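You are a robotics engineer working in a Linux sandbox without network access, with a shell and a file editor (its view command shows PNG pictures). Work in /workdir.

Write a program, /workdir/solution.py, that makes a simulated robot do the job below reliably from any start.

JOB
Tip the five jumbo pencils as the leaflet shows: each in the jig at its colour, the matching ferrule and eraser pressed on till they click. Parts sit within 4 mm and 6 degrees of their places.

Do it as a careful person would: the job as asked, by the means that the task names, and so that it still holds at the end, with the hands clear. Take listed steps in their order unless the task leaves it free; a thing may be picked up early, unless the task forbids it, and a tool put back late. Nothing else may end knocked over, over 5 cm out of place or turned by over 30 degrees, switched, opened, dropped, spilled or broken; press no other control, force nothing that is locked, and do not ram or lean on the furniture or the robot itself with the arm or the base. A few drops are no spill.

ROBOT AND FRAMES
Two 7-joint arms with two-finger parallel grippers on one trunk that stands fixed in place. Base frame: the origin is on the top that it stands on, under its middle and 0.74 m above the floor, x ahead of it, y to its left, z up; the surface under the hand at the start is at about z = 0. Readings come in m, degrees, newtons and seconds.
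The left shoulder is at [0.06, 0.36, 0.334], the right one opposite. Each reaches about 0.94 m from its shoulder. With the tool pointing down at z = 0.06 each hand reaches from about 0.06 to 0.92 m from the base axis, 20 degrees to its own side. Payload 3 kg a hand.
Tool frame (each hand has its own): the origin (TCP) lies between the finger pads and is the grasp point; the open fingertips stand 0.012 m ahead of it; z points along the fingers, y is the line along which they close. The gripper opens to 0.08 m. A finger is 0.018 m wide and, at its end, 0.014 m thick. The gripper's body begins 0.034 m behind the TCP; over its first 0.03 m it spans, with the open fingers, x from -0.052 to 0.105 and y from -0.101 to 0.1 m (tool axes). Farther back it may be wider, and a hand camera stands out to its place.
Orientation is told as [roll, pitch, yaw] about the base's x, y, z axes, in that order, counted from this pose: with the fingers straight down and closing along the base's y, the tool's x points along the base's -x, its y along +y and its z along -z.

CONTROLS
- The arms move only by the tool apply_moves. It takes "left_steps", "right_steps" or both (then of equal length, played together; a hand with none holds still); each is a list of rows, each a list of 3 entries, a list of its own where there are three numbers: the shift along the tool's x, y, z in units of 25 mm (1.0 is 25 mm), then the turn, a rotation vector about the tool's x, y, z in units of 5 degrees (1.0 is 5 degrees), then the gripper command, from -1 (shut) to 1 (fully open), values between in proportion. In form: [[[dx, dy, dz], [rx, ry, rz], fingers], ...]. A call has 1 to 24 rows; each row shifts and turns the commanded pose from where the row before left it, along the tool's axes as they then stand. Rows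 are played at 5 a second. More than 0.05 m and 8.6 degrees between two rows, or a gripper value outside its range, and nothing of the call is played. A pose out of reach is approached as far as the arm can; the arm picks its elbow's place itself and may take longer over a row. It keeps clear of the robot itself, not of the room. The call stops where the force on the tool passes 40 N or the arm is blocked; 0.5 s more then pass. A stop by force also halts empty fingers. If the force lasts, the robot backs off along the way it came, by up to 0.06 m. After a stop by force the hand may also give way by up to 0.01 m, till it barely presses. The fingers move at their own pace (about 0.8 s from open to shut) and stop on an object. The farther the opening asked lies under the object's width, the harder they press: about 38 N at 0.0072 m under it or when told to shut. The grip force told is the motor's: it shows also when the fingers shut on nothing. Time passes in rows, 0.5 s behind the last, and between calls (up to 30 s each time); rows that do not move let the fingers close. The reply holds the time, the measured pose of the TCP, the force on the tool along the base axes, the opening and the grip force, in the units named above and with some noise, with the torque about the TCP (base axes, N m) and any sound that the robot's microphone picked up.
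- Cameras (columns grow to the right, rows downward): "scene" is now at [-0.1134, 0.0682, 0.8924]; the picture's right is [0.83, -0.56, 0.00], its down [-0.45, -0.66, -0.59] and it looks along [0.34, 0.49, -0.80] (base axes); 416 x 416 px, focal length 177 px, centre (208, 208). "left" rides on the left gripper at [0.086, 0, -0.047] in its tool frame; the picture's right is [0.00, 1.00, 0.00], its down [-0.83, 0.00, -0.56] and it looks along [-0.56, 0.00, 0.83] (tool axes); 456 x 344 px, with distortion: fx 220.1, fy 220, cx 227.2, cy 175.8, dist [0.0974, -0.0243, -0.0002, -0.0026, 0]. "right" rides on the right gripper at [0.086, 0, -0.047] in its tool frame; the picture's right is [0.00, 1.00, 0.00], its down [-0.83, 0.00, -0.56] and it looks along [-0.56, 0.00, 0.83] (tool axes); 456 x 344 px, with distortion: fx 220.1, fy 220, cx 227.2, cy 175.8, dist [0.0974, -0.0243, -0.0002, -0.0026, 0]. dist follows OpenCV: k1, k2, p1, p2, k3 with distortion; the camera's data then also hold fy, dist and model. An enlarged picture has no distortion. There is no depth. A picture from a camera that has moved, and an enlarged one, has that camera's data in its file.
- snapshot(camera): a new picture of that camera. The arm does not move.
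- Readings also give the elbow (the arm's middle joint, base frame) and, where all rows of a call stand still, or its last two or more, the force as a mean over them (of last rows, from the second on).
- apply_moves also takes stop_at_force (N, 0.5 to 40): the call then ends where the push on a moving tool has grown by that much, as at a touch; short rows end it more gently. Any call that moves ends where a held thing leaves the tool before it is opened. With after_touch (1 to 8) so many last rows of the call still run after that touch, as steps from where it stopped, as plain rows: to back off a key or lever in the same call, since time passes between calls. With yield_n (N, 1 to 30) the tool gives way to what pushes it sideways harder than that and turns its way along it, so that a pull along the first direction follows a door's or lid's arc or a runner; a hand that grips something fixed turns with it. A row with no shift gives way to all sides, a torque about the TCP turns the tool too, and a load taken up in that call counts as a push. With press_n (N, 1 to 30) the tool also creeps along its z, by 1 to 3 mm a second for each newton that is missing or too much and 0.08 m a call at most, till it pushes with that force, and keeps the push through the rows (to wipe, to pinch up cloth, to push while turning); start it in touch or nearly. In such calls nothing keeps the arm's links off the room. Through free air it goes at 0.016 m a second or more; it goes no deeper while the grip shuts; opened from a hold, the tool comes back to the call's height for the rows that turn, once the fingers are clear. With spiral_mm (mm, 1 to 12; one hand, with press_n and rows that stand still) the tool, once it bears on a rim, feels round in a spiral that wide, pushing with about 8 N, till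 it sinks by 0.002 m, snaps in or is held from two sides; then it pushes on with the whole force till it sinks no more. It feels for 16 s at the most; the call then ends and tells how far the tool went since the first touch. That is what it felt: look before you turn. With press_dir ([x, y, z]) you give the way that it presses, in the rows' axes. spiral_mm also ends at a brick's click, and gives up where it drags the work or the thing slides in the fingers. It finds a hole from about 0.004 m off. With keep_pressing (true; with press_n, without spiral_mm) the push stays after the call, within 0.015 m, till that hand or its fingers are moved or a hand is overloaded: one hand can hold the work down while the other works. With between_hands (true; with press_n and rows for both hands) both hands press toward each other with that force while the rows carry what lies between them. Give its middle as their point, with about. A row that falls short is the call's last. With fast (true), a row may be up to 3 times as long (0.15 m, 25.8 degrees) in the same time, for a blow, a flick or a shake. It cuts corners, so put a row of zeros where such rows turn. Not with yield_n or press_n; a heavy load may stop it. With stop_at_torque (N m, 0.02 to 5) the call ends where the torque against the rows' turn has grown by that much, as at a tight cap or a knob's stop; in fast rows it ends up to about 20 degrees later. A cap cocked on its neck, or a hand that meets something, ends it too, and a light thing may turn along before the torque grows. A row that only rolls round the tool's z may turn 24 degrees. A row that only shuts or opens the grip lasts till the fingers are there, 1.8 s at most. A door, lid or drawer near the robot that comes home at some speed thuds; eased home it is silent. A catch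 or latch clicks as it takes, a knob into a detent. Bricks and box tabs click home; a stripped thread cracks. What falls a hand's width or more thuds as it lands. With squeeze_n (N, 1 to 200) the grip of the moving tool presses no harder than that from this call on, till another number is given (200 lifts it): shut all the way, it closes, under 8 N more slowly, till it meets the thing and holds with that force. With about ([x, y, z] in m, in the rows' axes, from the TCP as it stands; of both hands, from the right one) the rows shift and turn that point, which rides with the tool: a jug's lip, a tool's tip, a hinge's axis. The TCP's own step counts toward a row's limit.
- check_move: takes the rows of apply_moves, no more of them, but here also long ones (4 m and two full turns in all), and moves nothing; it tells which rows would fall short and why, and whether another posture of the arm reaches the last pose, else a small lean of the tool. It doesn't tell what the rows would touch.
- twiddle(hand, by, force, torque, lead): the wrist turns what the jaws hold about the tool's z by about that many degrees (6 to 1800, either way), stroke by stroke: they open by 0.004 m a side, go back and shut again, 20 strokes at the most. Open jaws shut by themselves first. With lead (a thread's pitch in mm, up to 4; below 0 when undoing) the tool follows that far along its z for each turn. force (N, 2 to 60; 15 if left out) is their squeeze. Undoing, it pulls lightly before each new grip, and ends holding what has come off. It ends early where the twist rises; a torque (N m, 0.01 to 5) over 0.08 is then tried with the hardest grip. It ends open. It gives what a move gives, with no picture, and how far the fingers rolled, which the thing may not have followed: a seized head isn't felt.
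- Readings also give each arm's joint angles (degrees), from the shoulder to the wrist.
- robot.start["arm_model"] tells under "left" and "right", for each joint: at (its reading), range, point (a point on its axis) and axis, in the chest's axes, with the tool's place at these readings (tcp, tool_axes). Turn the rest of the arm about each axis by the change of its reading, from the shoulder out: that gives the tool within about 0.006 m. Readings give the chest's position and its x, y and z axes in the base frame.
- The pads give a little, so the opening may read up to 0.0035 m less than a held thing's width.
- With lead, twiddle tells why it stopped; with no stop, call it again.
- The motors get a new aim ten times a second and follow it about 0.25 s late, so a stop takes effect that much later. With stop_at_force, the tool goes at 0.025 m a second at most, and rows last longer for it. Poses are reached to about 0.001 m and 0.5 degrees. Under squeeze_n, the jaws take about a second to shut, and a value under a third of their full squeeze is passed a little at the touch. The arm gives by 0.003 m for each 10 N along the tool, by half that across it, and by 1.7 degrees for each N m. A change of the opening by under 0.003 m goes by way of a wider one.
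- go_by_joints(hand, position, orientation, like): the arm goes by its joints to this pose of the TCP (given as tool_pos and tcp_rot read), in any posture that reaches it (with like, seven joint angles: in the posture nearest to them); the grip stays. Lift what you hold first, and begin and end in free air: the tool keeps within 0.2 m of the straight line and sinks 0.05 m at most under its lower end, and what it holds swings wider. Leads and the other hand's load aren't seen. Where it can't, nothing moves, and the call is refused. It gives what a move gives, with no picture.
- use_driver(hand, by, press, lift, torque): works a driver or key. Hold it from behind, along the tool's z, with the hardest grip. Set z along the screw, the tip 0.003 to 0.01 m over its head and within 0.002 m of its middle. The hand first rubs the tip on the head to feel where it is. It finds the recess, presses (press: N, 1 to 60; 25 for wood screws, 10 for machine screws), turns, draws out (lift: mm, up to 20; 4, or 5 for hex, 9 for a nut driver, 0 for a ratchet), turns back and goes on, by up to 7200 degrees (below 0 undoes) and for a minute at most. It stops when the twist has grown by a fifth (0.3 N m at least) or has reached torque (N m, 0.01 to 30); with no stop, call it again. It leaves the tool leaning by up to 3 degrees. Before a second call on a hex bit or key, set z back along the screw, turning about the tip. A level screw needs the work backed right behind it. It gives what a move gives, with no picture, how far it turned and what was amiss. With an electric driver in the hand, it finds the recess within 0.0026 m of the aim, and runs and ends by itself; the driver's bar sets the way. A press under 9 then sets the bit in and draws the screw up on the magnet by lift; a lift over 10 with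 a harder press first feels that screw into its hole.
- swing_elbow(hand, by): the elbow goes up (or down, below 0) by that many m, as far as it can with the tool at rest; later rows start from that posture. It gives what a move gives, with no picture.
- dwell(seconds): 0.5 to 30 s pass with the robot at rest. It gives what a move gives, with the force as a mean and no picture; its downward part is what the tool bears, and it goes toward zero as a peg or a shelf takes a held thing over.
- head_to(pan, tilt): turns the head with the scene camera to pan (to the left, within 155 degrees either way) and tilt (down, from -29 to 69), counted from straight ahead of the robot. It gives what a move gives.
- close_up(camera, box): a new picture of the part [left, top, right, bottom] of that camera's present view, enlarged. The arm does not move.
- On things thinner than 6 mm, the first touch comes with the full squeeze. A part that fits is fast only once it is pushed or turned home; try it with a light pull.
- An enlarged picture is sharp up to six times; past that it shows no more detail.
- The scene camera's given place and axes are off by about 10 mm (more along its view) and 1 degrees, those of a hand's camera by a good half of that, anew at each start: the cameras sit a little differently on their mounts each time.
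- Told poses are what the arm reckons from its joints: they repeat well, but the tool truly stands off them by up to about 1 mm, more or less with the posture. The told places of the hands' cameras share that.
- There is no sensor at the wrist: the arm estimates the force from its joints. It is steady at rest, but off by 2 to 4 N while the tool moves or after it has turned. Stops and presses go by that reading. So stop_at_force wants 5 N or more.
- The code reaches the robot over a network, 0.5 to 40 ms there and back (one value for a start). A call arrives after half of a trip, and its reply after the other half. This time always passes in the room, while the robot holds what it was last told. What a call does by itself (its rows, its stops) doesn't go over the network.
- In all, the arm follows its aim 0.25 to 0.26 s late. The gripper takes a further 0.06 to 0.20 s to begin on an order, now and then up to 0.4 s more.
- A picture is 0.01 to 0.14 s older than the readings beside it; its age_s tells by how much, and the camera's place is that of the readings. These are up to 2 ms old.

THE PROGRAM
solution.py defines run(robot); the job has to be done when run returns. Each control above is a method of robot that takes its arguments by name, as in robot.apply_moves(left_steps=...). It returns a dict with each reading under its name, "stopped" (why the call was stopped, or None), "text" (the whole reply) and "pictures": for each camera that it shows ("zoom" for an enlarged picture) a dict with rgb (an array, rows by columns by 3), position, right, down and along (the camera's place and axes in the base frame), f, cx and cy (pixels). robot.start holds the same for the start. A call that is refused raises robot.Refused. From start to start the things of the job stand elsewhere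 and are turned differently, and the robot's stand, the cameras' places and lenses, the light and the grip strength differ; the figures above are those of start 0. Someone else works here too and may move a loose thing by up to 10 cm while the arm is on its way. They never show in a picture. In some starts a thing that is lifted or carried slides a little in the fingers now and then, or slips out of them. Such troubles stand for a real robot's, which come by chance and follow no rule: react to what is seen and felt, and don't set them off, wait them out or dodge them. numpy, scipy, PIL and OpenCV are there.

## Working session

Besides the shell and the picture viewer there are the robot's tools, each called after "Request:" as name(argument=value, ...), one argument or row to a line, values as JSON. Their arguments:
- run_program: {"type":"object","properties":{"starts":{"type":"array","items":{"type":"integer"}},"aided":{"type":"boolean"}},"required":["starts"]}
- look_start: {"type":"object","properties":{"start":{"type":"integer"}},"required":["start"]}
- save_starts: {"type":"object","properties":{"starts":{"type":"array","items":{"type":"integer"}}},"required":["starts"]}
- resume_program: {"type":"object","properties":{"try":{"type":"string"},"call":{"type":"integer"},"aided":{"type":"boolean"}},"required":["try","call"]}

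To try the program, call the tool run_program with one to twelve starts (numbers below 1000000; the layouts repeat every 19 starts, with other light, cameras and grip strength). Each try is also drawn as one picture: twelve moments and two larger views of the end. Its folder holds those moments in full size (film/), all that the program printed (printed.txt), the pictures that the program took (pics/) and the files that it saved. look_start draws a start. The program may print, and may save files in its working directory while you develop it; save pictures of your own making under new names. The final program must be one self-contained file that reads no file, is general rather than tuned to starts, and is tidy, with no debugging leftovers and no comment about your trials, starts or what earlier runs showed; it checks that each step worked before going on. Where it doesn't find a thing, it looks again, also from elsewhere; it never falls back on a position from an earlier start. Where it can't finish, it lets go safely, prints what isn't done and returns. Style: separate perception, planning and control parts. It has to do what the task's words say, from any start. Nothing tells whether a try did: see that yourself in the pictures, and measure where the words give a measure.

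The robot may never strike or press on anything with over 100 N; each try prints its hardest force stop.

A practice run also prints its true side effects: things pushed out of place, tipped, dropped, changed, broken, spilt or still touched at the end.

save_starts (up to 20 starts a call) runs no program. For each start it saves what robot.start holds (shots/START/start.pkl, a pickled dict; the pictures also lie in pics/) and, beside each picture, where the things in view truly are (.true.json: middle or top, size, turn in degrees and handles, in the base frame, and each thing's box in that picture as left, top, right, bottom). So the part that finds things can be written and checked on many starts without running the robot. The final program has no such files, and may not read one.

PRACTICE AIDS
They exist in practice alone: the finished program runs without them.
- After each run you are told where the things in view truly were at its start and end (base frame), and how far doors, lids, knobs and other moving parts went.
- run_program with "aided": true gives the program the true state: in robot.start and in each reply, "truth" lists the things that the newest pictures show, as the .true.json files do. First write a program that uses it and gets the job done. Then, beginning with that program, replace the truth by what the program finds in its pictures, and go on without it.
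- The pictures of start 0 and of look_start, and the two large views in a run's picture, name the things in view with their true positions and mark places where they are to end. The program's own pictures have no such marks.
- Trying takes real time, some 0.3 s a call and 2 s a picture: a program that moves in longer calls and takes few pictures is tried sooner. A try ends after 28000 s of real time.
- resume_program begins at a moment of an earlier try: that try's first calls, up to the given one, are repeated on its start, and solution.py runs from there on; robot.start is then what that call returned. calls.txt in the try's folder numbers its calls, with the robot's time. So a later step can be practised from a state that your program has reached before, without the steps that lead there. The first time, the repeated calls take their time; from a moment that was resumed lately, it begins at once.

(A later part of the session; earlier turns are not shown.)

```bash
cd /workdir && ls && wc -l src/*.py && cat src/1_model.py
```

```text
__pycache__
dev
mk.sh
mont.py
pics
runs
shots
solution.py
src
start0
surv.py
  423 src/1_model.py
  215 src/2_views.py
  141 src/3_rods.py
  199 src/4_bench.py
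  199 src/5_motion.py
  227 src/6_grips.py
  161 src/7_control.py
  323 src/8_job.py
 1888 total
"""Tip five jumbo pencils: stand each in the jig at its colour, then press on ferrules and erasers.

The file has five parts: models, perception, planning, control and the job itself.
Lengths are in metres and angles in degrees, in the base frame unless said otherwise.
"""
import itertools
from collections import Counter
from dataclasses import dataclass, field, replace
from functools import cached_property, lru_cache

import cv2
import numpy as np
from scipy.optimize import least_squares
from scipy.spatial.distance import cdist
from scipy.spatial.transform import Rotation

# ======================================================================================
# Models: geometry, the parts, the robot and the bench
# ======================================================================================

X, Y, UP = np.eye(3)
UPRIGHT = 0.85   # a rod whose axis rises more steeply than this stands; otherwise it lies


class Mishap(Exception):
    """A step could not be planned, or did not turn out as intended."""


def unit(vector):
    return vector / np.linalg.norm(vector, axis=-1, keepdims=True)


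def turn(axis, degrees):
    """Rotation matrix about a unit axis (a stack of them for an array of angles)."""
    return Rotation.from_rotvec(np.multiply.outer(np.radians(degrees), axis)).as_matrix()


def angle_between(a, b):
    return np.degrees(np.arccos(np.clip(unit(a) @ unit(b), -1, 1)))


def axes_along(axis):
    """Axes whose z is the given direction and whose y is level."""
    level = np.cross(UP, axis)
    level = unit(level) if np.linalg.norm(level) > 1e-6 else Y
    return np.column_stack([np.cross(level, axis), level, axis])


@dataclass(frozen=True, eq=False)
class Pose:
    p: np.ndarray
    R: np.ndarray = field(default_factory=lambda: np.eye(3))

    def __matmul__(self, other):
        return Pose(self.p + self.R @ other.p, self.R @ other.R)

    def inverse(self):
        return Pose(-self.R.T @ self.p, self.R.T)

    def apply(self, points):
        return np.asarray(points) @ self.R.T + self.p

    def shifted(self, by):
        return Pose(self.p + by, self.R)


@dataclass(frozen=True, eq=False)
class Solid:
    """A box whose cross-section is grown by a radius; with no width, a cylinder along its z."""
    pose: Pose
    half: tuple
    radius: float = 0.0

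    @staticmethod
    def cylinder(start, end, radius):
        start, end = np.asarray(start, float), np.asarray(end, float)
        pose = Pose((start + end) / 2, axes_along(unit(end - start)))
        return Solid(pose, (0, 0, np.linalg.norm(end - start) / 2), radius)

    @staticmethod
    def slab(foot, size, radius=0.0):
        return Solid(foot.shifted(UP * size[2] / 2), tuple(np.divide(size, 2)), radius)

    @property
    def top(self):
        return self.pose.p[2] + self.half[2]

    def distance(self, points):
        return rounded_box_distance((points - self.pose.p) @ self.pose.R, self.half, self.radius)


def rounded_box_distance(local_points, half, radius):
    x, y, z = np.moveaxis(np.abs(local_points) - half, -1, 0)
    return _corner_distance(_corner_distance(x, y) - radius, z)


def _corner_distance(a, b):
    return np.hypot(np.maximum(a, 0), np.maximum(b, 0)) + np.minimum(np.maximum(a, b), 0)


@dataclass(frozen=True)
class Patch:
    """A stretch of a rod that has one tint."""
    circles: tuple                              # (height, radius) of the circles that bound it
    tints: dict = field(default_factory=dict)   # for the colours of part that it does not share
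    shown_below: float = 1.0                    # above this, another patch covers its outline
    swell: float = 0.00005                      # how much thicker or thinner it may look


@dataclass(frozen=True, eq=False)
class Kind:
    """A sort of part. All are round rods; heights count from the rod's foot."""
    name: str
    radius: float
    length: float
    seat: float      # height of the foot over the bench once assembled
    entry: float     # how far it goes into or onto its mate
    bare: float      # length at the foot that the fingers leave free
    patches: tuple


COLOURS = ("red", "yellow", "green", "blue", "purple")   # along the jig, as the leaflet has it
PENCIL = Kind("pencil", 0.0066, 0.138, 0.006, 0.030, 0.108,
              (Patch(((0, 0.0065), (0.130, 0.0065)), shown_below=0.129, swell=0.001),
               Patch(((0.130, 0.0054), (0.137, 0.0054), (0.138, 0.0045)),
                     dict.fromkeys(COLOURS, "wood")),
               Patch(((0.138, 0.002),))))
FERRULE = Kind("ferrule", 0.007, 0.018, 0.136, 0.008, 0.007,
               (Patch(((0, 0.0068), (0.018, 0.0068)), {"yellow": "brass"}),))
ERASER = Kind("eraser", 0.0055, 0.021, 0.146, 0.008, 0.0105,
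              (Patch(((0, 0.0045), (0.001, 0.0054), (0.020, 0.0054), (0.021, 0.0045))),))
KINDS = (PENCIL, FERRULE, ERASER)                        # in the order of the leaflet's steps

JIG_SIZE = (0.052, 0.248, 0.036)
JIG_EARS_SIZE = (0.028, 0.288, 0.009)
JIG_PITCH = 0.048
LABEL_SIZE = (0.012, 0.028)
LABEL_OFFSET = -0.018
BLOCK_SIZE = (0.216, 0.060, 0.032)
BLOCK_PITCH = 0.042
BLOCK_FLOOR = 0.008
BOARD_SIZE = (0.216, 0.090, 0.012)
LEAFLET_SIZE = (0.193, 0.420, 0.265)
MAST = [Solid.cylinder((0, 0, 0), (0, 0, 0.06), 0.055),   # the stand of the scene camera
        Solid(Pose(np.array([0.01, 0, 0.09])), (0.065, 0.035, 0.04), 0.004),
        Solid.cylinder((0, 0, 0.11), (-0.15, 0, 0.95), 0.034)]


def jig_point(colour, across=0.0, height=JIG_SIZE[2]):
    """A point at the station of that colour, in the jig's own frame."""
    return np.array([across, (2 - COLOURS.index(colour)) * JIG_PITCH, height])


@dataclass(eq=False)
class Part:
    """Its pose lies at the middle of its foot, z along it; None while its place is unknown."""
    kind: Kind
    colour: str
    pose: Pose = None
    fitted: bool = False
    sense: int = 0   # a tip's ends look alike, yet one alone clicks: its foot (1), its top (-1)

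    def __str__(self):
        return f"{self.colour} {self.kind.name}"

    @property
    def axis(self):
        return self.pose.R[:, 2]

    @property
    def upright(self):
        return self.axis[2] > UPRIGHT

    @property
    def inverted(self):
        return self.upright and self.sense < 0

    @property
    def stacked(self):
        return self.upright and self.pose.p[2] > PENCIL.bare

    @property
    def span(self):
        """The stretch of its length to go by in pictures."""
        if self.stacked:
            return self.kind.entry, 1
        return (self.kind.length - 0.05 if self.upright else -1), 1

    @property
    def middle(self):
        return self.at(self.kind.length / 2)

    @property
    def ends(self):
        return np.array([self.at(0), self.at(self.kind.length)])

    @property
    def poses(self):
        """The poses to grip it by: plumb if it stands; if a tip lies, with either end as foot."""
        if self.upright:
            return [Pose(self.at(self.kind.bare + 0.01) - UP * (self.kind.bare + 0.01))]
        ends = np.maximum(self.ends, (-np.inf, -np.inf, self.kind.radius))
        both = [Pose(foot, axes_along(unit(top - foot))) for foot, top in (ends, ends[::-1])]
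        if self.kind is PENCIL or self.sense:
            return [both[int(self.sense < 0)]]
        return both

    def note(self, pose):
        """Take a new pose. What is known of its ends holds if it is still about where it was."""
        now = replace(self, pose=pose)
        stayed = pose and self.pose and np.linalg.norm(now.middle - self.middle) < 0.03
        self.sense *= round(now.axis @ self.axis) if stayed else 0
        self.pose = pose

    def at(self, height):
        return self.pose.p + self.axis * height

    def solid(self):
        return Solid.cylinder(*self.ends, self.kind.radius + 0.0015)


@dataclass
class Bench:
    """What is known of the things around the robot."""
    parts: list
    jig: Pose = None
    leaflets: list = field(default_factory=list)
    trays: list = field(default_factory=list)     # the pencil block and the tip board
    clutter: list = field(default_factory=list)

    def part(self, kind, colour):
        return next(p for p in self.parts if p.kind is kind and p.colour == colour)

    def stack(self, part):
        """The parts of the same colour that go under this one, from the jig up."""
        return [self.part(kind, part.colour) for kind in KINDS[:KINDS.index(part.kind)]]

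    def seat(self, part):
        return Pose(self.jig.apply(jig_point(part.colour, height=part.kind.seat)))

    def loose_parts(self):
        return [part for part in self.parts if part.pose is not None and not part.fitted]

    def ready_parts(self):
        """The parts that are still to be fitted and have all that goes under them in place."""
        return [part for part in self.parts
                if not part.fitted and all(under.fitted for under in self.stack(part))]

    def seated_solids(self, part):
        """The other parts that may be in their seats by the time this one is due."""
        return [replace(other, pose=self.seat(other)).solid() for other in self.parts
                if other.kind.seat < part.kind.seat
                or other.kind is part.kind and other.colour != part.colour]

    def jig_solids(self):
        if self.jig is None:
            return []
        return [Solid.slab(self.jig, size, 0.0005) for size in (JIG_SIZE, JIG_EARS_SIZE)]

    def block_holes(self):
        return [block.pose.apply(X * step * BLOCK_PITCH) for block in self.trays
                if block.top > BOARD_SIZE[2] + 0.005 for step in range(-2, 3)]

    def walls(self):
        """Bounds for the arms: the bench's depth, and their own room or that of the kit."""
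        across = 0.0 if self.jig is None else self.jig.p[1]
        middles = (X * 1.71, X * -1.3, Y * (1 + max(0.7, across + 0.55)),
                   Y * (-1 + min(-0.7, across - 0.7)))
        return [Solid(Pose(middle), (1, 1, 2)) for middle in middles]

    def furniture(self):
        return MAST + self.walls() + self.jig_solids() + self.leaflets + self.trays + self.clutter

    def part_solids(self, without=()):
        names = [str(part) for part in without]
        return [p.solid() for p in self.parts if p.pose is not None and str(p) not in names]

    def solids(self, without=()):
        return self.furniture() + self.part_solids(without)

    def ground(self, point):
        """Height of the surface under a point."""
        spot = np.array([point[0], point[1], 0.004])
        return max([s.top for s in self.jig_solids() + self.trays if s.distance(spot) < -s.radius],
                   default=0.0)


def leaflet_solids(foot):
    """The two leaning faces of a tent card."""
    depth, width, height = LEAFLET_SIZE
    lean = np.degrees(np.arctan2(depth / 2, height))
    half = (0.002, width / 2 + 0.004, np.hypot(depth / 2, height) / 2 + 0.008)
    return [Solid(foot @ Pose(np.array([side * depth / 4, 0, height / 2]), turn(Y, -side * lean)),
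                  half, 0.006) for side in (-1, 1)]


FULL_OPENING = 0.08
FINGERTIP = 0.012
FINGER_HALF_WIDTH = 0.009
PAD_CORNER = (0.009, 0.0094, 0.0109)
TOOL_DOWN = np.diag([-1.0, 1.0, -1.0])
CAMERA_MOUNT = Pose(np.array([0.086, 0, -0.047]), turn(Y, -34.2) @ turn(UP, 90))


def tool_axes(yaw, pitch):
    """Tool pointing down; a positive pitch leans the hand away from its camera's side."""
    return turn(UP, yaw) @ turn(Y, pitch) @ TOOL_DOWN


def _box_skin(x, y, z, spacing):
    ticks = [np.linspace(a, b, int(np.ceil((b - a) / spacing)) + 1) for a, b in (x, y, z)]
    grid = np.stack(np.meshgrid(*ticks, indexing="ij"), -1)
    skin = np.ones(grid.shape[:3], bool)
    skin[1:-1, 1:-1, 1:-1] = False
    return grid[skin]


def finger_points(opening):
    """Points on the finger at +y, in the tool frame."""
    width = (-FINGER_HALF_WIDTH, FINGER_HALF_WIDTH)
    return np.vstack([_box_skin(width, (0, 0.0145), (-0.009, FINGERTIP), 0.0055),
                      _box_skin((-0.01, 0.01), (0.008, 0.021), (-0.019, -0.012), 0.008),
                      _box_skin((-0.011, 0.011), (0.01, 0.026), (-0.036, -0.022), 0.008)
                      ]) + Y * opening / 2


@lru_cache(maxsize=None)
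def hand_points(opening):
    """Points on the hand in the tool frame, and the margin that each has to keep."""
    finger = finger_points(opening)
    body = np.vstack([_box_skin((-0.019, 0.019), (-0.1, 0.1), (-0.066, -0.036), 0.0125),
                      _box_skin((-0.029, 0.029), (-0.1, 0.1), (-0.16, -0.08), 0.017),
                      _box_skin((-0.052, -0.03), (-0.016, 0.016), (-0.098, -0.048), 0.012),
                      _box_skin((-0.075, -0.04), (-0.08, 0.08), (-0.14, -0.13), 0.02),
                      _box_skin((0.03, 0.08), (-0.005, 0.005), (-0.09, -0.074), 0.012),
                      CAMERA_MOUNT.apply(_box_skin((-0.012, 0.012), (-0.012, 0.012),
                                                   (-0.028, -0.004), 0.012))])
    points = np.vstack([finger, finger * (1, -1, 1), body])
    return points, np.r_[np.zeros(2 * len(finger)), np.full(len(body), 0.004)]


class ArmModel:
    """Kinematics and bulk of an arm. The left one is the mirror image of the right one."""

    UPPER = np.array([0.0825, 0, 0.316])
    FORE = np.array([-0.0825, 0, 0.384])
    HAND = np.array([-0.088, 0, 0.207])
    # Balls (x, y, z, radius) that fill the links, in the frames of `_frames`.
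    BALLS = (((0, 0, -0.3, 0.07), (0, 0, -0.24, 0.066), (0, 0, -0.18, 0.062), (0, 0, -0.12, 0.062),
              (-0.07, 0, -0.3, 0.095)),
             ((0, 0.06, 0, 0.065), (0, -0.06, 0, 0.065), (0, 0.035, -0.07, 0.06),
              (0, -0.035, -0.07, 0.06)),
             ((0, 0, 0.08, 0.07), (0, 0, 0.16, 0.062), (0.03, 0, 0.24, 0.07),
              (0.0825, 0.055, 0.316, 0.06), (0.0825, -0.055, 0.316, 0.06)),
             ((0, 0, -0.3, 0.065), (0, 0, -0.22, 0.06), (0, 0.05, -0.14, 0.045),
              (0, -0.05, -0.14, 0.045), (0, 0.07, -0.07, 0.042), (0, -0.07, -0.07, 0.042),
              (0, 0.075, 0, 0.054), (0, -0.075, 0, 0.054), (0, 0.035, 0, 0.054),
              (0, -0.035, 0, 0.054), (0, 0, 0, 0.055)),
             ((-0.044, 0, 0, 0.054), (-0.088, 0, -0.035, 0.05), (-0.088, 0, 0.01, 0.048),
              (-0.088, 0, 0.045, 0.047), (-0.088, 0, 0.075, 0.047)))
    TRUNK = slice(0, 9)        # the balls of base and shoulder
    WRIST = slice(-10, None)   # the balls next to the hand

    def __init__(self, description, chest):
        self.shoulder = np.add(chest, description["point"][0])
        self.limits = np.array(description["range"])
        self.side = np.sign(self.shoulder[1])
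        self._mirror = np.diag([1.0, -self.side, 1.0])

    def _frames(self, joints):
        turns = Rotation.from_rotvec(np.radians(joints)[:, None] * [UP, Y, UP, Y, UP, Y, UP])
        first, second, third, fourth, fifth, sixth, seventh = turns.as_matrix()
        origin = np.zeros(3)
        upper = first @ second @ third
        fore = upper @ fourth
        wrist = upper @ self.UPPER + fore @ self.FORE
        hand = fore @ fifth @ sixth
        return [Pose(origin), Pose(origin, first), Pose(origin, upper), Pose(wrist, fore @ fifth),
                Pose(wrist, hand), Pose(wrist + hand @ self.HAND, hand @ seventh)]

    def tool(self, joints):
        tool = self._frames(joints)[-1]
        return Pose(self._mirror @ tool.p + self.shoulder, self._mirror @ tool.R @ self._mirror)

    def balls(self, joints):
        centres = [frame.apply(np.array(balls)[:, :3])
                   for frame, balls in zip(self._frames(joints), self.BALLS)]
        radii = np.array([ball[3] for balls in self.BALLS for ball in balls])
        return np.vstack(centres) @ self._mirror + self.shoulder, radii

    def postures(self, tool, margin=4.0):
        """Joint angles that reach a tool pose, one row each, found by stepping the last joint."""
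        last = np.arange(self.limits[6, 0], self.limits[6, 1], 3.0)
        hand = self._mirror @ tool.R @ self._mirror @ turn(UP, -last)
        wrist = self._mirror @ (tool.p - self.shoulder) - hand @ self.HAND
        upper, fore = np.linalg.norm(self.UPPER), np.linalg.norm(self.FORE)
        bend = ((wrist ** 2).sum(1) - upper ** 2 - fore ** 2) / (2 * upper * fore)
        fourth = np.degrees(np.arccos(np.clip(bend, -1, 1))) + angle_between(self.UPPER, self.FORE)
        in_fore = turn(Y, -fourth) @ self.UPPER + self.FORE
        in_hand = np.einsum("nji,nj->ni", hand, wrist)
        fold = in_fore[:, 2] / np.hypot(in_hand[:, 0], in_hand[:, 2])
        rows = np.flatnonzero((np.abs(bend) < 0.96) & (np.abs(fold) < 1))
        if not len(rows):
            return np.empty((0, 7))
        sense = np.repeat([1, -1], len(rows))
        rows = np.tile(rows, 2)
        last, hand, fourth, in_fore, in_hand, fold = (
            values[rows] for values in (last, hand, fourth, in_fore, in_hand, fold))
        sixth = np.degrees(sense * np.arccos(fold) - np.arctan2(in_hand[:, 0], in_hand[:, 2]))
        folded = np.einsum("nij,nj->ni", turn(Y, sixth), in_hand)
        fifth = np.degrees(np.arctan2(0, in_fore[:, 0]) - np.arctan2(folded[:, 1], folded[:, 0]))
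        arm = hand @ turn(Y, -sixth) @ turn(UP, -fifth) @ turn(Y, -fourth)
        shoulder = np.degrees([np.arctan2(arm[:, 1, 2], arm[:, 0, 2]),
                               np.arccos(np.clip(arm[:, 2, 2], -1, 1)),
                               np.arctan2(arm[:, 2, 1], -arm[:, 2, 0])]).T
        joints = np.column_stack([shoulder, fourth, fifth, sixth, last])
        joints = np.vstack([joints, joints * (1, -1, 1, 1, 1, 1, 1) + (180, 0, 180, 0, 0, 0, 0)])
        joints[:, :6] = (joints[:, :6] + 180) % 360 - 180
        return joints[self.slack(joints).min(1) > margin]

    def slack(self, joints):
        """How far each joint is from its nearer limit."""
        return np.minimum(joints - self.limits[:, 0], self.limits[:, 1] - joints)
```

```bash
cd /workdir && cat src/6_grips.py
```

```text
# --- Grips, and the ways down to a part and to its seat

APPROACH_OPENING = 0.026
UPRIGHT_SLANTS = (0, 12, -12, 25, -25, 38, 48)
RIGHTING_SLANTS = (-42, -48, -55, -63, 63, -72, 72)
LYING_SLANTS = (90, -90, -78)


@dataclass
class Load:
    part: Part
    grip: Pose   # the part's pose in the tool frame


@dataclass
class Descent:
    """A tool pose, and the posture above it from which the tool goes down."""
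    tool: Pose
    hover: np.ndarray
    cost: float


def grip_pose(kind, slant, lying, bare):
    """A part between the pads, slanted against the fingers, with its foot sticking out."""
    axes = tool_axes(0, slant).T
    out = -axes[:, 2]
    side = 1 if out[0] > 0 else -1
    through = UP * 0.004
    if lying:
        lowest_corner = np.array([-side * FINGER_HALF_WIDTH, 0, FINGERTIP])
        through = lowest_corner + side * np.cross(Y, out) * (kind.radius - 0.0015)
    to_edges = ((side * FINGER_HALF_WIDTH, 0, FINGERTIP) - through)[::2]
    in_pads = (np.abs(to_edges) / np.maximum(np.abs(out[::2]), 1e-6)).min()
    return Pose(through + out * (in_pads + bare + 0.003 * min(1, abs(slant) / 35)), axes)


def grips(part, for_seating):
    """The ways of holding a part as it stands or lies."""
    kind = part.kind
    if part.upright and not part.inverted:
        return [grip_pose(kind, slant, False, kind.bare) for slant in UPRIGHT_SLANTS]
    if for_seating or part.inverted:
        return [grip_pose(kind, slant, True, kind.bare) for slant in RIGHTING_SLANTS]
    centred = kind.length / 2 - 0.012
    return [grip_pose(kind, slant, True, centred + share * kind.length)
            for share in (0, 0.25, -0.25) for slant in LYING_SLANTS]


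def tools_around(poses, grip):
    """The tool poses that hold a part at these poses in this grip, closing along a level line."""
    return [Pose(pose.p, pose.R @ spin) @ grip.inverse() for pose in poses
            for spin in turn(UP, range(0, 360, 10 if pose.R[2, 2] > UPRIGHT else 180))]


def tool_on(poses, grip, planned):
    """A planned tool pose, moved to where the part or its seat has now been seen."""
    return min(tools_around(poses, grip), key=lambda tool: np.linalg.norm(tool.R - planned.R))


def between_pads(part, tool, planned):
    """How a part sits in the tool once the fingers have centred it, foot and top as planned."""
    ends = tool.inverse().apply(part.ends) * (1, 0, 1)
    if (ends[1] - ends[0]) @ planned.R[:, 2] < 0:
        ends = ends[::-1]
    axis = unit(ends[1] - ends[0])
    return Pose(ends[0], np.column_stack([np.cross(Y, axis), Y, axis]))


def best_descent(room, poses, grip, budget=np.inf):
    """The roomiest and easiest descent to a part at one of these poses; None if over budget."""
    options = [(room.crowding(tool) + (angle_between(tool.R[:, 2], -UP) / 45) ** 2, tool)
               for tool in tools_around(poses, grip)]
    best = None
    for cost, tool in sorted(options, key=lambda option: option[0]):
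        joints = room.posture(tool) if cost < budget else None
        if joints is None:
            continue
        below = room.unease(joints)
        wanted = TRAVEL_HEIGHT + np.linalg.norm(grip.p) - tool.p[2]
        outward = unit((tool.p - room.model.shoulder) * (1, 1, 0))
        for lean in (0, 0.4, 0.8):
            if cost + lean + below < budget:
                hover, rise = room.climb(joints, wanted, lean * outward)
                whole = cost + lean + max(below, room.unease(hover)) + 20 * (wanted - rise)
                if rise >= min(0.06, wanted) and whole < budget:
                    best, budget = Descent(tool, hover, whole), whole - 0.05
    return best


def free_places(solids, kind, lying, around, count=6):
    """Poses for a part, standing or lying, on the clearest spots of the bench."""
    obstacles = Obstacles(solids)
    spots = [np.array([x, around[1] + y, 0.0])
             for x in np.arange(0.12, 0.55, 0.02) for y in np.arange(-0.4, 0.4, 0.02)]

    def room_at(spot):
        low, high = (obstacles.gaps((spot + UP * height)[None], reach=0.1).min(initial=0.1)
                     for height in (0.005, 0.1))
        return min(low, 0.04 + kind.length / 2, 0.6 * high) \
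            - 0.02 * np.linalg.norm(spot - around)

    chosen = []
    for spot in sorted(spots, key=room_at, reverse=True):
        if len(chosen) < count and all(np.linalg.norm(spot - other) > 0.05 for other in chosen):
            chosen.append(spot)
    if not lying:
        return [Pose(spot) for spot in chosen]
    poses = [Pose(spot + UP * kind.radius - axis * kind.length / 2, axes_along(axis))
             for spot in chosen for axis in turn(UP, range(0, 360, 30)) @ X]
    spine = np.outer(np.linspace(0, kind.length, 12), UP)
    return [pose for pose in poses if obstacles.gaps(pose.apply(spine)).min(initial=1) > 0.02]


@dataclass
class Move:
    """A part to pick, by which arm and how, and where to leave it (None for its seat)."""
    part: Part
    side: str
    grip: Pose
    descent: Descent
    place: Pose
    cost: float


def easy_cost(part):
    """Where seating a part costs more than this, other moves that may ease it come first."""
    return 7.0 if part.upright else 10.0


class Planner:
    """Decides which part is to go where next."""

    def __init__(self, bench, models):
        self.bench = bench
        self.models = models
        self.shunned = []   # the tool poses of attempts that have not succeeded
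        self._shifts = Counter()
        self._foreseen = set()

    def room(self, side, solids, opening=APPROACH_OPENING, load=None):
        """An arm's room while the other one is parked."""
        other = next(model for name, model in self.models.items() if name != side)
        return Room(self.models[side], solids, other.balls(PARKED), opening, load, self.shunned)

    def next_move(self, due):
        """A move that seats one of the parts that are due, or that makes way for that."""
        move = next(filter(None, self._moves(due)), None)
        if move is None:
            raise Mishap(f"there is no way to grip the {due[0]}")
        self._shifts[move.part] += move.place is not None
        return move

    def places(self, part, lying):
        solids = self.bench.solids([part]) + self.bench.seated_solids(part)
        return free_places(solids, part.kind, lying, self.bench.jig.p)

    def _moves(self, due):
        """Moves in their order of preference, with None for those that are not possible."""
        yield from (self._aside(part, np.inf) for part in due if part.inverted)
        due = [part for part in due if not part.inverted]
        tips = [p for p in self.bench.loose_parts() if p.kind is not PENCIL]
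        if any(part.kind is PENCIL for part in due):
            yield from (self._aside(tip, easy_cost(tip)) for tip in tips if self._gets_cornered(tip))
        neighbours = sorted((np.linalg.norm(tip.middle - part.middle), index)
                            for index, tip in enumerate(tips) for part in due if tip not in due)
        for share in (1, 1.5, np.inf):
            for part in due:
                yield self._carry(part, None, self.bench.solids([part]), share * easy_cost(part))
            for part in due + [tips[index] for distance, index in neighbours if distance < 0.05]:
                yield self._aside(part, share * easy_cost(part) - 2)

    def _rooms(self, part, solids):
        """Each arm's room, the arm on the part's side first."""
        sides = sorted(self.models, key=lambda side: -self.models[side].side * part.middle[1])
        return {side: self.room(side, solids) for side in sides}

    def _carry(self, part, place, solids, budget):
        goal, best = place or self.bench.seat(part), None
        for side, room in self._rooms(part, solids).items():
            for grip in grips(part, place is None):
                pick = best_descent(room, part.poses, grip, budget)
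                put = pick and best_descent(room, [goal], grip, budget - pick.cost)
                if put:
                    best = Move(part, side, grip, pick, place, pick.cost + put.cost)
                    budget = best.cost - 0.1
        return best

    def _later_solids(self, part):
        """What may stand around a part by the time it is due."""
        gone = [p for p in self.bench.parts if p.fitted or p.kind.seat < part.kind.seat]
        return self.bench.solids([part, *gone]) + self.bench.seated_solids(part)

    def _gets_cornered(self, tip):
        """Whether a tip will be hard to get at once the pencils stand in the jig; asked once."""
        if tip in self._foreseen:
            return False
        self._foreseen.add(tip)
        return self._carry(tip, None, self._later_solids(tip), easy_cost(tip)) is None

    def _handy_places(self, part):
        """Free places from which a part can be seated, the easier ones first."""
        there = [replace(part, pose=place)
                 for place in self.places(part, part.inverted or not part.upright)]
        ways = [(room, grip, put.cost)
                for room in self._rooms(part, self._later_solids(part)).values()
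                for sample in there[:1] for grip in grips(sample, True)
                if (put := best_descent(room, [self.bench.seat(part)], grip))]
        least = min((cost for _, _, cost in ways), default=0)
        for budget in least + np.array([2.5, 4, 7]):
            for moved in list(there):
                if any(best_descent(room, moved.poses, grip, budget - cost)
                       for room, grip, cost in ways):
                    there.remove(moved)
                    yield moved.pose

    def _aside(self, part, budget):
        """A move to a free place from which the part is easy to seat."""
        solids = self.bench.solids([part])
        if self._shifts[part] >= (1 if np.isfinite(budget) else 5) or not any(
                best_descent(room, part.poses, grip, budget)
                for room in self._rooms(part, solids).values() for grip in grips(part, False)):
            return None
        moves = (self._carry(part, place, solids, budget)
                 for place in itertools.islice(self._handy_places(part), 20))
        return min(itertools.islice(filter(None, moves), 5), key=lambda m: m.cost, default=None)
```

```bash
cd /workdir && cat src/8_job.py
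```

```text
# ======================================================================================
# The job
# ======================================================================================

TRIES = 6                            # setbacks after which a part is given up
NUDGES = (0, 0, 0.0015, -0.0015)     # of the aim at a seat, from one attempt to the next
DEPTH_TOLERANCE = 0.0045             # a part that stops farther from its seat has missed it


class Job:
    def __init__(self, robot):
        readings = dict(robot.start)
        self.arms = [Arm(robot, side, readings) for side in ("left", "right")]
        self.bench = Bench([Part(kind, colour) for kind in KINDS for colour in COLOURS])
        self.jigs = {}      # the jig's pose as each calibrated arm reckons it
        self.done = set()   # the parts that have been fitted and then seen in their seats
        self.planner = Planner(self.bench, {arm.side: arm.model for arm in self.arms})

    # --- Getting about

    def other(self, arm):
        return next(a for a in self.arms if a is not arm)

    def nearer_arm(self, across):
        return self.arms[int(across < 0)]

    def travel(self, arm, joints, keep_out=()):
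        """Park the other arm and bring this one to a posture."""
        for mover, goal in ((self.other(arm), PARKED), (arm, joints)):
            if mover is arm or joint_distance(mover.joints, goal) > 12:
                still = self.other(mover)
                room = Room(mover.model, self.bench.solids() + list(keep_out),
                            still.model.balls(still.joints), mover.opening, mover.load)
                mover.follow(room.route(mover.joints, goal))

    def visit(self, arm, postures, keep_out=()):
        """Yields at each of these postures that the arm gets to."""
        for joints in postures:
            try:
                self.travel(arm, joints, keep_out)
            except Mishap as mishap:
                print(f"Leaving out a viewpoint: {mishap}")
            else:
                yield

    def withdraw(self, arm):
        """Open a hand that holds nothing, and raise it to where it came down from."""
        if arm.load is None or not arm.holds(arm.load.part.kind):
            arm.load = None
            arm.set_fingers(APPROACH_OPENING)
        if arm.hover is not None and arm.hover.p[2] - arm.tool.p[2] > 0.02:
            arm.lift()
            arm.head_for(arm.hover)

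    # --- Getting to know the bench

    def look_down(self, ahead, across, keep_out=(), arm=None):
        """A view of the bench around a point, in a list; an empty one if it is out of reach."""
        arm = arm or self.nearer_arm(across)
        arm.set_fingers(FULL_OPENING)
        room = self.planner.room(arm.side, self.bench.solids() + list(keep_out), FULL_OPENING)
        joints = room.posture(station(ahead, across))
        if joints is None:
            return []
        return [arm.panorama() for _ in self.visit(arm, [joints], keep_out)]

    def survey(self, keep_out=(), wider=0.0):
        stations = zip(itertools.cycle((0.25, 0.42)), np.arange(0.35 + wider, -0.5 - wider, -0.1))
        return [view for ahead, aside in stations
                for view in self.look_down(ahead, self.bench.jig.p[1] + aside, keep_out)]

    def get_ready(self):
        """Raise the hands, find the jig, calibrate the cameras and find everything else."""
        for arm in self.arms:
            arm.head_for(arm.tool.shifted(UP * (0.40 - arm.tool.p[2])))
            out = arm.tool.p - arm.model.shoulder
            bearing = np.clip(np.degrees(np.arctan2(out[1], out[0])), -30, 30)
            arm.head_for(Pose(arm.model.shoulder + turn(UP, bearing) @ (0.37, 0, 0.07), arm.tool.R))
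        unknown = [Solid.slab(Pose(X), (3, 3, 0.28))]
        for ahead, across in itertools.product((0.3, 0.4), (0.15, -0.15, 0.45, -0.45, 0.3, 0, -0.3)):
            self.bench.jig = find_jig(self.look_down(ahead, across, unknown))
            if self.bench.jig:
                break
        else:
            raise Mishap("the jig was not found")
        views = self.survey(unknown)
        for arm in self.arms[::-1]:
            own = [view for view in views if view.lens is arm.lens]
            self.calibrate(arm, own + self.look_down(0.3, arm.model.side * 0.1, unknown, arm))
        self.bench.jig = self.jigs[self.nearer_arm(self.bench.jig.p[1])]
        read_bench(views, self.bench)

    def calibrate(self, arm, views):
        jig = self.bench.jig
        unknown = [Solid.slab(Pose(X), (3, 3, 0.16)),
                   Solid.slab(Pose(X * (jig.p[0] + 0.6)), (1, 3, 0.27))]
        labels = jig.apply([jig_point(colour, LABEL_OFFSET) for colour in COLOURS])
        room = self.planner.room(arm.side, self.bench.solids() + unknown, FULL_OPENING)
        postures = calibration_postures(room, labels.mean(0))
        close_views = [arm.picture_of(labels, 0.04) for _ in self.visit(arm, postures, unknown)]
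        self.travel(arm, PARKED, unknown)
        self.jigs[arm] = calibrate(arm.lens, views + close_views, views, jig)

    def look_again(self, wider=0.0):
        """Empty the hands and survey the bench afresh; gives the parts seen in their seats."""
        self.empty_hands()
        return read_bench(self.survey(wider=wider), self.bench)

    # --- Keeping an eye on a part

    def watch(self, arm, part, views):
        """Look at a part where it ought to be, and correct its pose."""
        if part.fitted or part.stacked:
            leeway = SEATED
        else:
            leeway = LYING if not part.upright else LEANING if part.kind is PENCIL else STANDING
        views.append(arm.picture_of([part.at(max(0, part.span[0])), part.ends[1]], 0.025))
        if fit_rod(views[-1:], part.kind, part.colour, part.pose, leeway, part.span).match < 0.3:
            raise Mishap(f"the {part} is not where it was")
        part.pose = fit_rod(views, part.kind, part.colour, part.pose, leeway, part.span).pose

    def pinpoint(self, arm, part, views):
        """Watch a part under the hand from both sides, where there is room for that."""
        room = self.planner.room(arm.side, self.bench.solids(), arm.opening, arm.load)
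        for lookout in room.lookouts(arm.tool, arm.joints):
            arm.head_for(lookout)
            self.watch(arm, part, views)

    def watch_load(self, arm):
        """Check that the load is still there, and correct how it sits in the fingers."""
        part, grip = arm.load.part, arm.load.grip
        if not arm.holds(part.kind):
            raise Mishap(f"the {part} slipped out")
        view = arm.picture_of((arm.tool @ grip).apply(np.outer((0, part.kind.bare), UP)), 0.02)
        seen = fit_rod([view], part.kind, part.colour, view.tool @ grip, HELD, (-1, part.kind.bare))
        if seen.match > 0.5:
            arm.load.grip = between_pads(replace(part, pose=seen.pose), view.tool, grip)

    # --- Handling a part

    def hover(self, arm, descent):
        self.planner.shunned.append(descent.tool)
        self.travel(arm, descent.hover)
        if not arm.can_reach(descent.tool.shifted(UP * PLUMB_RISE)):
            raise Mishap(f"the {arm.side} arm does not reach down")

    def pick(self, arm, part, grip, descent):
        arm.set_fingers(APPROACH_OPENING)
        self.hover(arm, descent)
        room, views = self.planner.room(arm.side, self.bench.solids([part])), []
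        for look in (self.watch, self.pinpoint):
            look(arm, part, views)
            goal = tool_on(part.poses, grip, descent.tool)
            if room.hand_gap(goal) < -0.002:
                raise Mishap(f"there is no room to grip the {part}")
            arm.glide(goal.shifted(UP * PLUMB_RISE))
        arm.edge(goal.p - arm.tool.p)
        arm.set_fingers(0)
        if not arm.holds(part.kind):
            raise Mishap(f"the fingers missed the {part}")
        arm.load = Load(part, between_pads(part, arm.tool, grip))
        part.note(arm.load_pose)
        part.pose = None
        arm.lift()
        arm.head_for(arm.hover)
        self.watch_load(arm)
        self.planner.shunned.pop()

    def carry(self, arm, goals):
        """Bring the load over the best of these goals; gives the tool's pose for that goal."""
        room = self.planner.room(arm.side, self.bench.solids())
        descent = best_descent(room, goals, arm.load.grip)
        if descent is None:
            raise Mishap(f"there is no room to put the {arm.load.part} down")
        self.hover(arm, descent)
        return descent.tool

    def let_go(self, arm):
        part = arm.load.part
        part.pose, arm.load = arm.load_pose, None
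        arm.set_fingers(APPROACH_OPENING)
        arm.lift()
        self.watch(arm, part, [])
        arm.head_for(arm.hover)
        self.planner.shunned.pop()

    def line_up(self, arm, nudge):
        """Bring the foot of the load just over its hole or its mate."""
        part, kind = arm.load.part, arm.load.part.kind
        seat = Pose(self.jigs[arm].apply(jig_point(part.colour, height=kind.seat)))
        goal = self.carry(arm, [seat])
        above = UP * (kind.entry + PLUMB_RISE)
        arm.glide(goal.shifted(above))
        for mate in self.bench.stack(part)[-1:]:
            mate.pose = seat.shifted(UP * (mate.kind.seat - kind.seat))
            self.pinpoint(arm, mate, [])
            seat = Pose(mate.ends[1] - UP * kind.entry)
        self.watch_load(arm)
        goal = tool_on([seat], arm.load.grip, goal)
        arm.glide(goal.shifted(above))
        aim = seat.p + UP * (kind.entry + 0.005) + nudge * np.cross(goal.R[:, 1], UP)
        arm.edge(aim - arm.load_pose.p)
        return seat

    def mount(self, arm, nudge):
        """Put the load in its seat, and press a tip till it clicks.

        A tip that goes right home and stays silent is the wrong way up; it is left there, loose.
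        """
        part, seat = arm.load.part, self.line_up(arm, nudge)

        def check_depth():
            if not arm.holds(part.kind):
                raise Mishap(f"the {part} slipped out")
            if abs(arm.load_pose.p[2] - seat.p[2]) > DEPTH_TOLERANCE:
                raise Mishap(f"the {part} did not go home")

        arm.clicked = False
        arm.lower(arm.load_pose.p[2] - seat.p[2] + 0.001)
        for force in () if part.kind is PENCIL else (8, 12, 15):
            if not arm.clicked:
                check_depth()
                arm.press(force)
        if not arm.clicked:
            check_depth()
        part.fitted = arm.clicked or part.kind is PENCIL
        part.sense = 1 if part.fitted else -1
        self.let_go(arm)

    def set_down(self, arm, places):
        goal = self.carry(arm, [place.shifted(UP * 0.004) for place in places])
        place = goal @ arm.load.grip
        self.watch_load(arm)
        arm.glide(tool_on([place], arm.load.grip, goal).shifted(UP * PLUMB_RISE))
        rest = 0 if place.R[2, 2] > UPRIGHT else arm.load.part.kind.radius
        arm.lower(arm.load_pose.p[2] - rest + 0.001)
        self.let_go(arm)

    def persist(self, arm, step, variants):
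        """Try a step in each of its variants till it works, as long as the hand has its load."""
        for variant in variants[:-1]:
            try:
                return step(arm, variant)
            except Mishap as mishap:
                self.withdraw(arm)
                if arm.load is None:
                    raise
                print(f"Trying again: {mishap}")
        return step(arm, variants[-1])

    def empty_hands(self):
        for arm in self.arms:
            self.withdraw(arm)
        for arm in self.arms:
            if arm.load is not None:
                places = [place for lying in (False, True)
                          for place in self.planner.places(arm.load.part, lying)]
                self.persist(arm, self.set_down, [[place.shifted(UP * slack) for place in places]
                                                  for slack in (0, 0.005, 0.01)])

    # --- The steps of the leaflet

    def carry_out(self, move):
        arm = next(arm for arm in self.arms if arm.side == move.side)
        self.pick(arm, move.part, move.grip, move.descent)
        if move.place is None:
            self.persist(arm, self.mount, NUDGES)
        else:
            self.set_down(arm, [move.place])

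    def assemble(self):
        """Fit all pencils, then all ferrules, then all erasers; after a setback, look afresh."""
        setbacks, stale = Counter(), False
        while ready := [part for part in self.bench.ready_parts() if setbacks[part] < TRIES]:
            due = sorted((p for p in ready if p.kind is ready[0].kind), key=lambda p: setbacks[p])
            part = due[0]
            try:
                if stale:
                    self.look_again(wider=0.1 * min(setbacks[part], 3) if part.pose is None else 0)
                    stale = False
                    continue
                found = [p for p in due if p.pose is not None]
                if not found:
                    raise Mishap(f"the {part} has not been found")
                move = self.planner.next_move(found)
                part = move.part
                self.carry_out(move)
            except Mishap as mishap:
                print(f"Setback: {mishap}")
                setbacks[part] += 1
                stale = True

    def work(self):
        try:
            self.get_ready()
        except Mishap as mishap:
            print(f"Starting over: {mishap}")
            self.get_ready()
        for _ in range(2):
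            if len(self.done) < len(self.bench.parts):
                self.assemble()
                self.done = {part for part in self.look_again() if part.fitted}

    def stand_back(self):
        """Let go of anything that is still held, and park both arms."""
        self.empty_hands()
        self.travel(min(self.arms, key=lambda arm: joint_distance(arm.joints, PARKED)), PARKED)


def run(robot):
    job = Job(robot)
    for step in (job.work, job.stand_back):
        try:
            step()
        except Mishap as mishap:
            print(f"Cannot go on: {mishap}")
    undone = [str(part) for part in job.bench.parts if part not in job.done]
    if undone:
        print("Not fitted, or not seen in place:", ", ".join(undone))
    else:
        print("All five pencils stand in the jig with their ferrules and erasers clicked on.")
```

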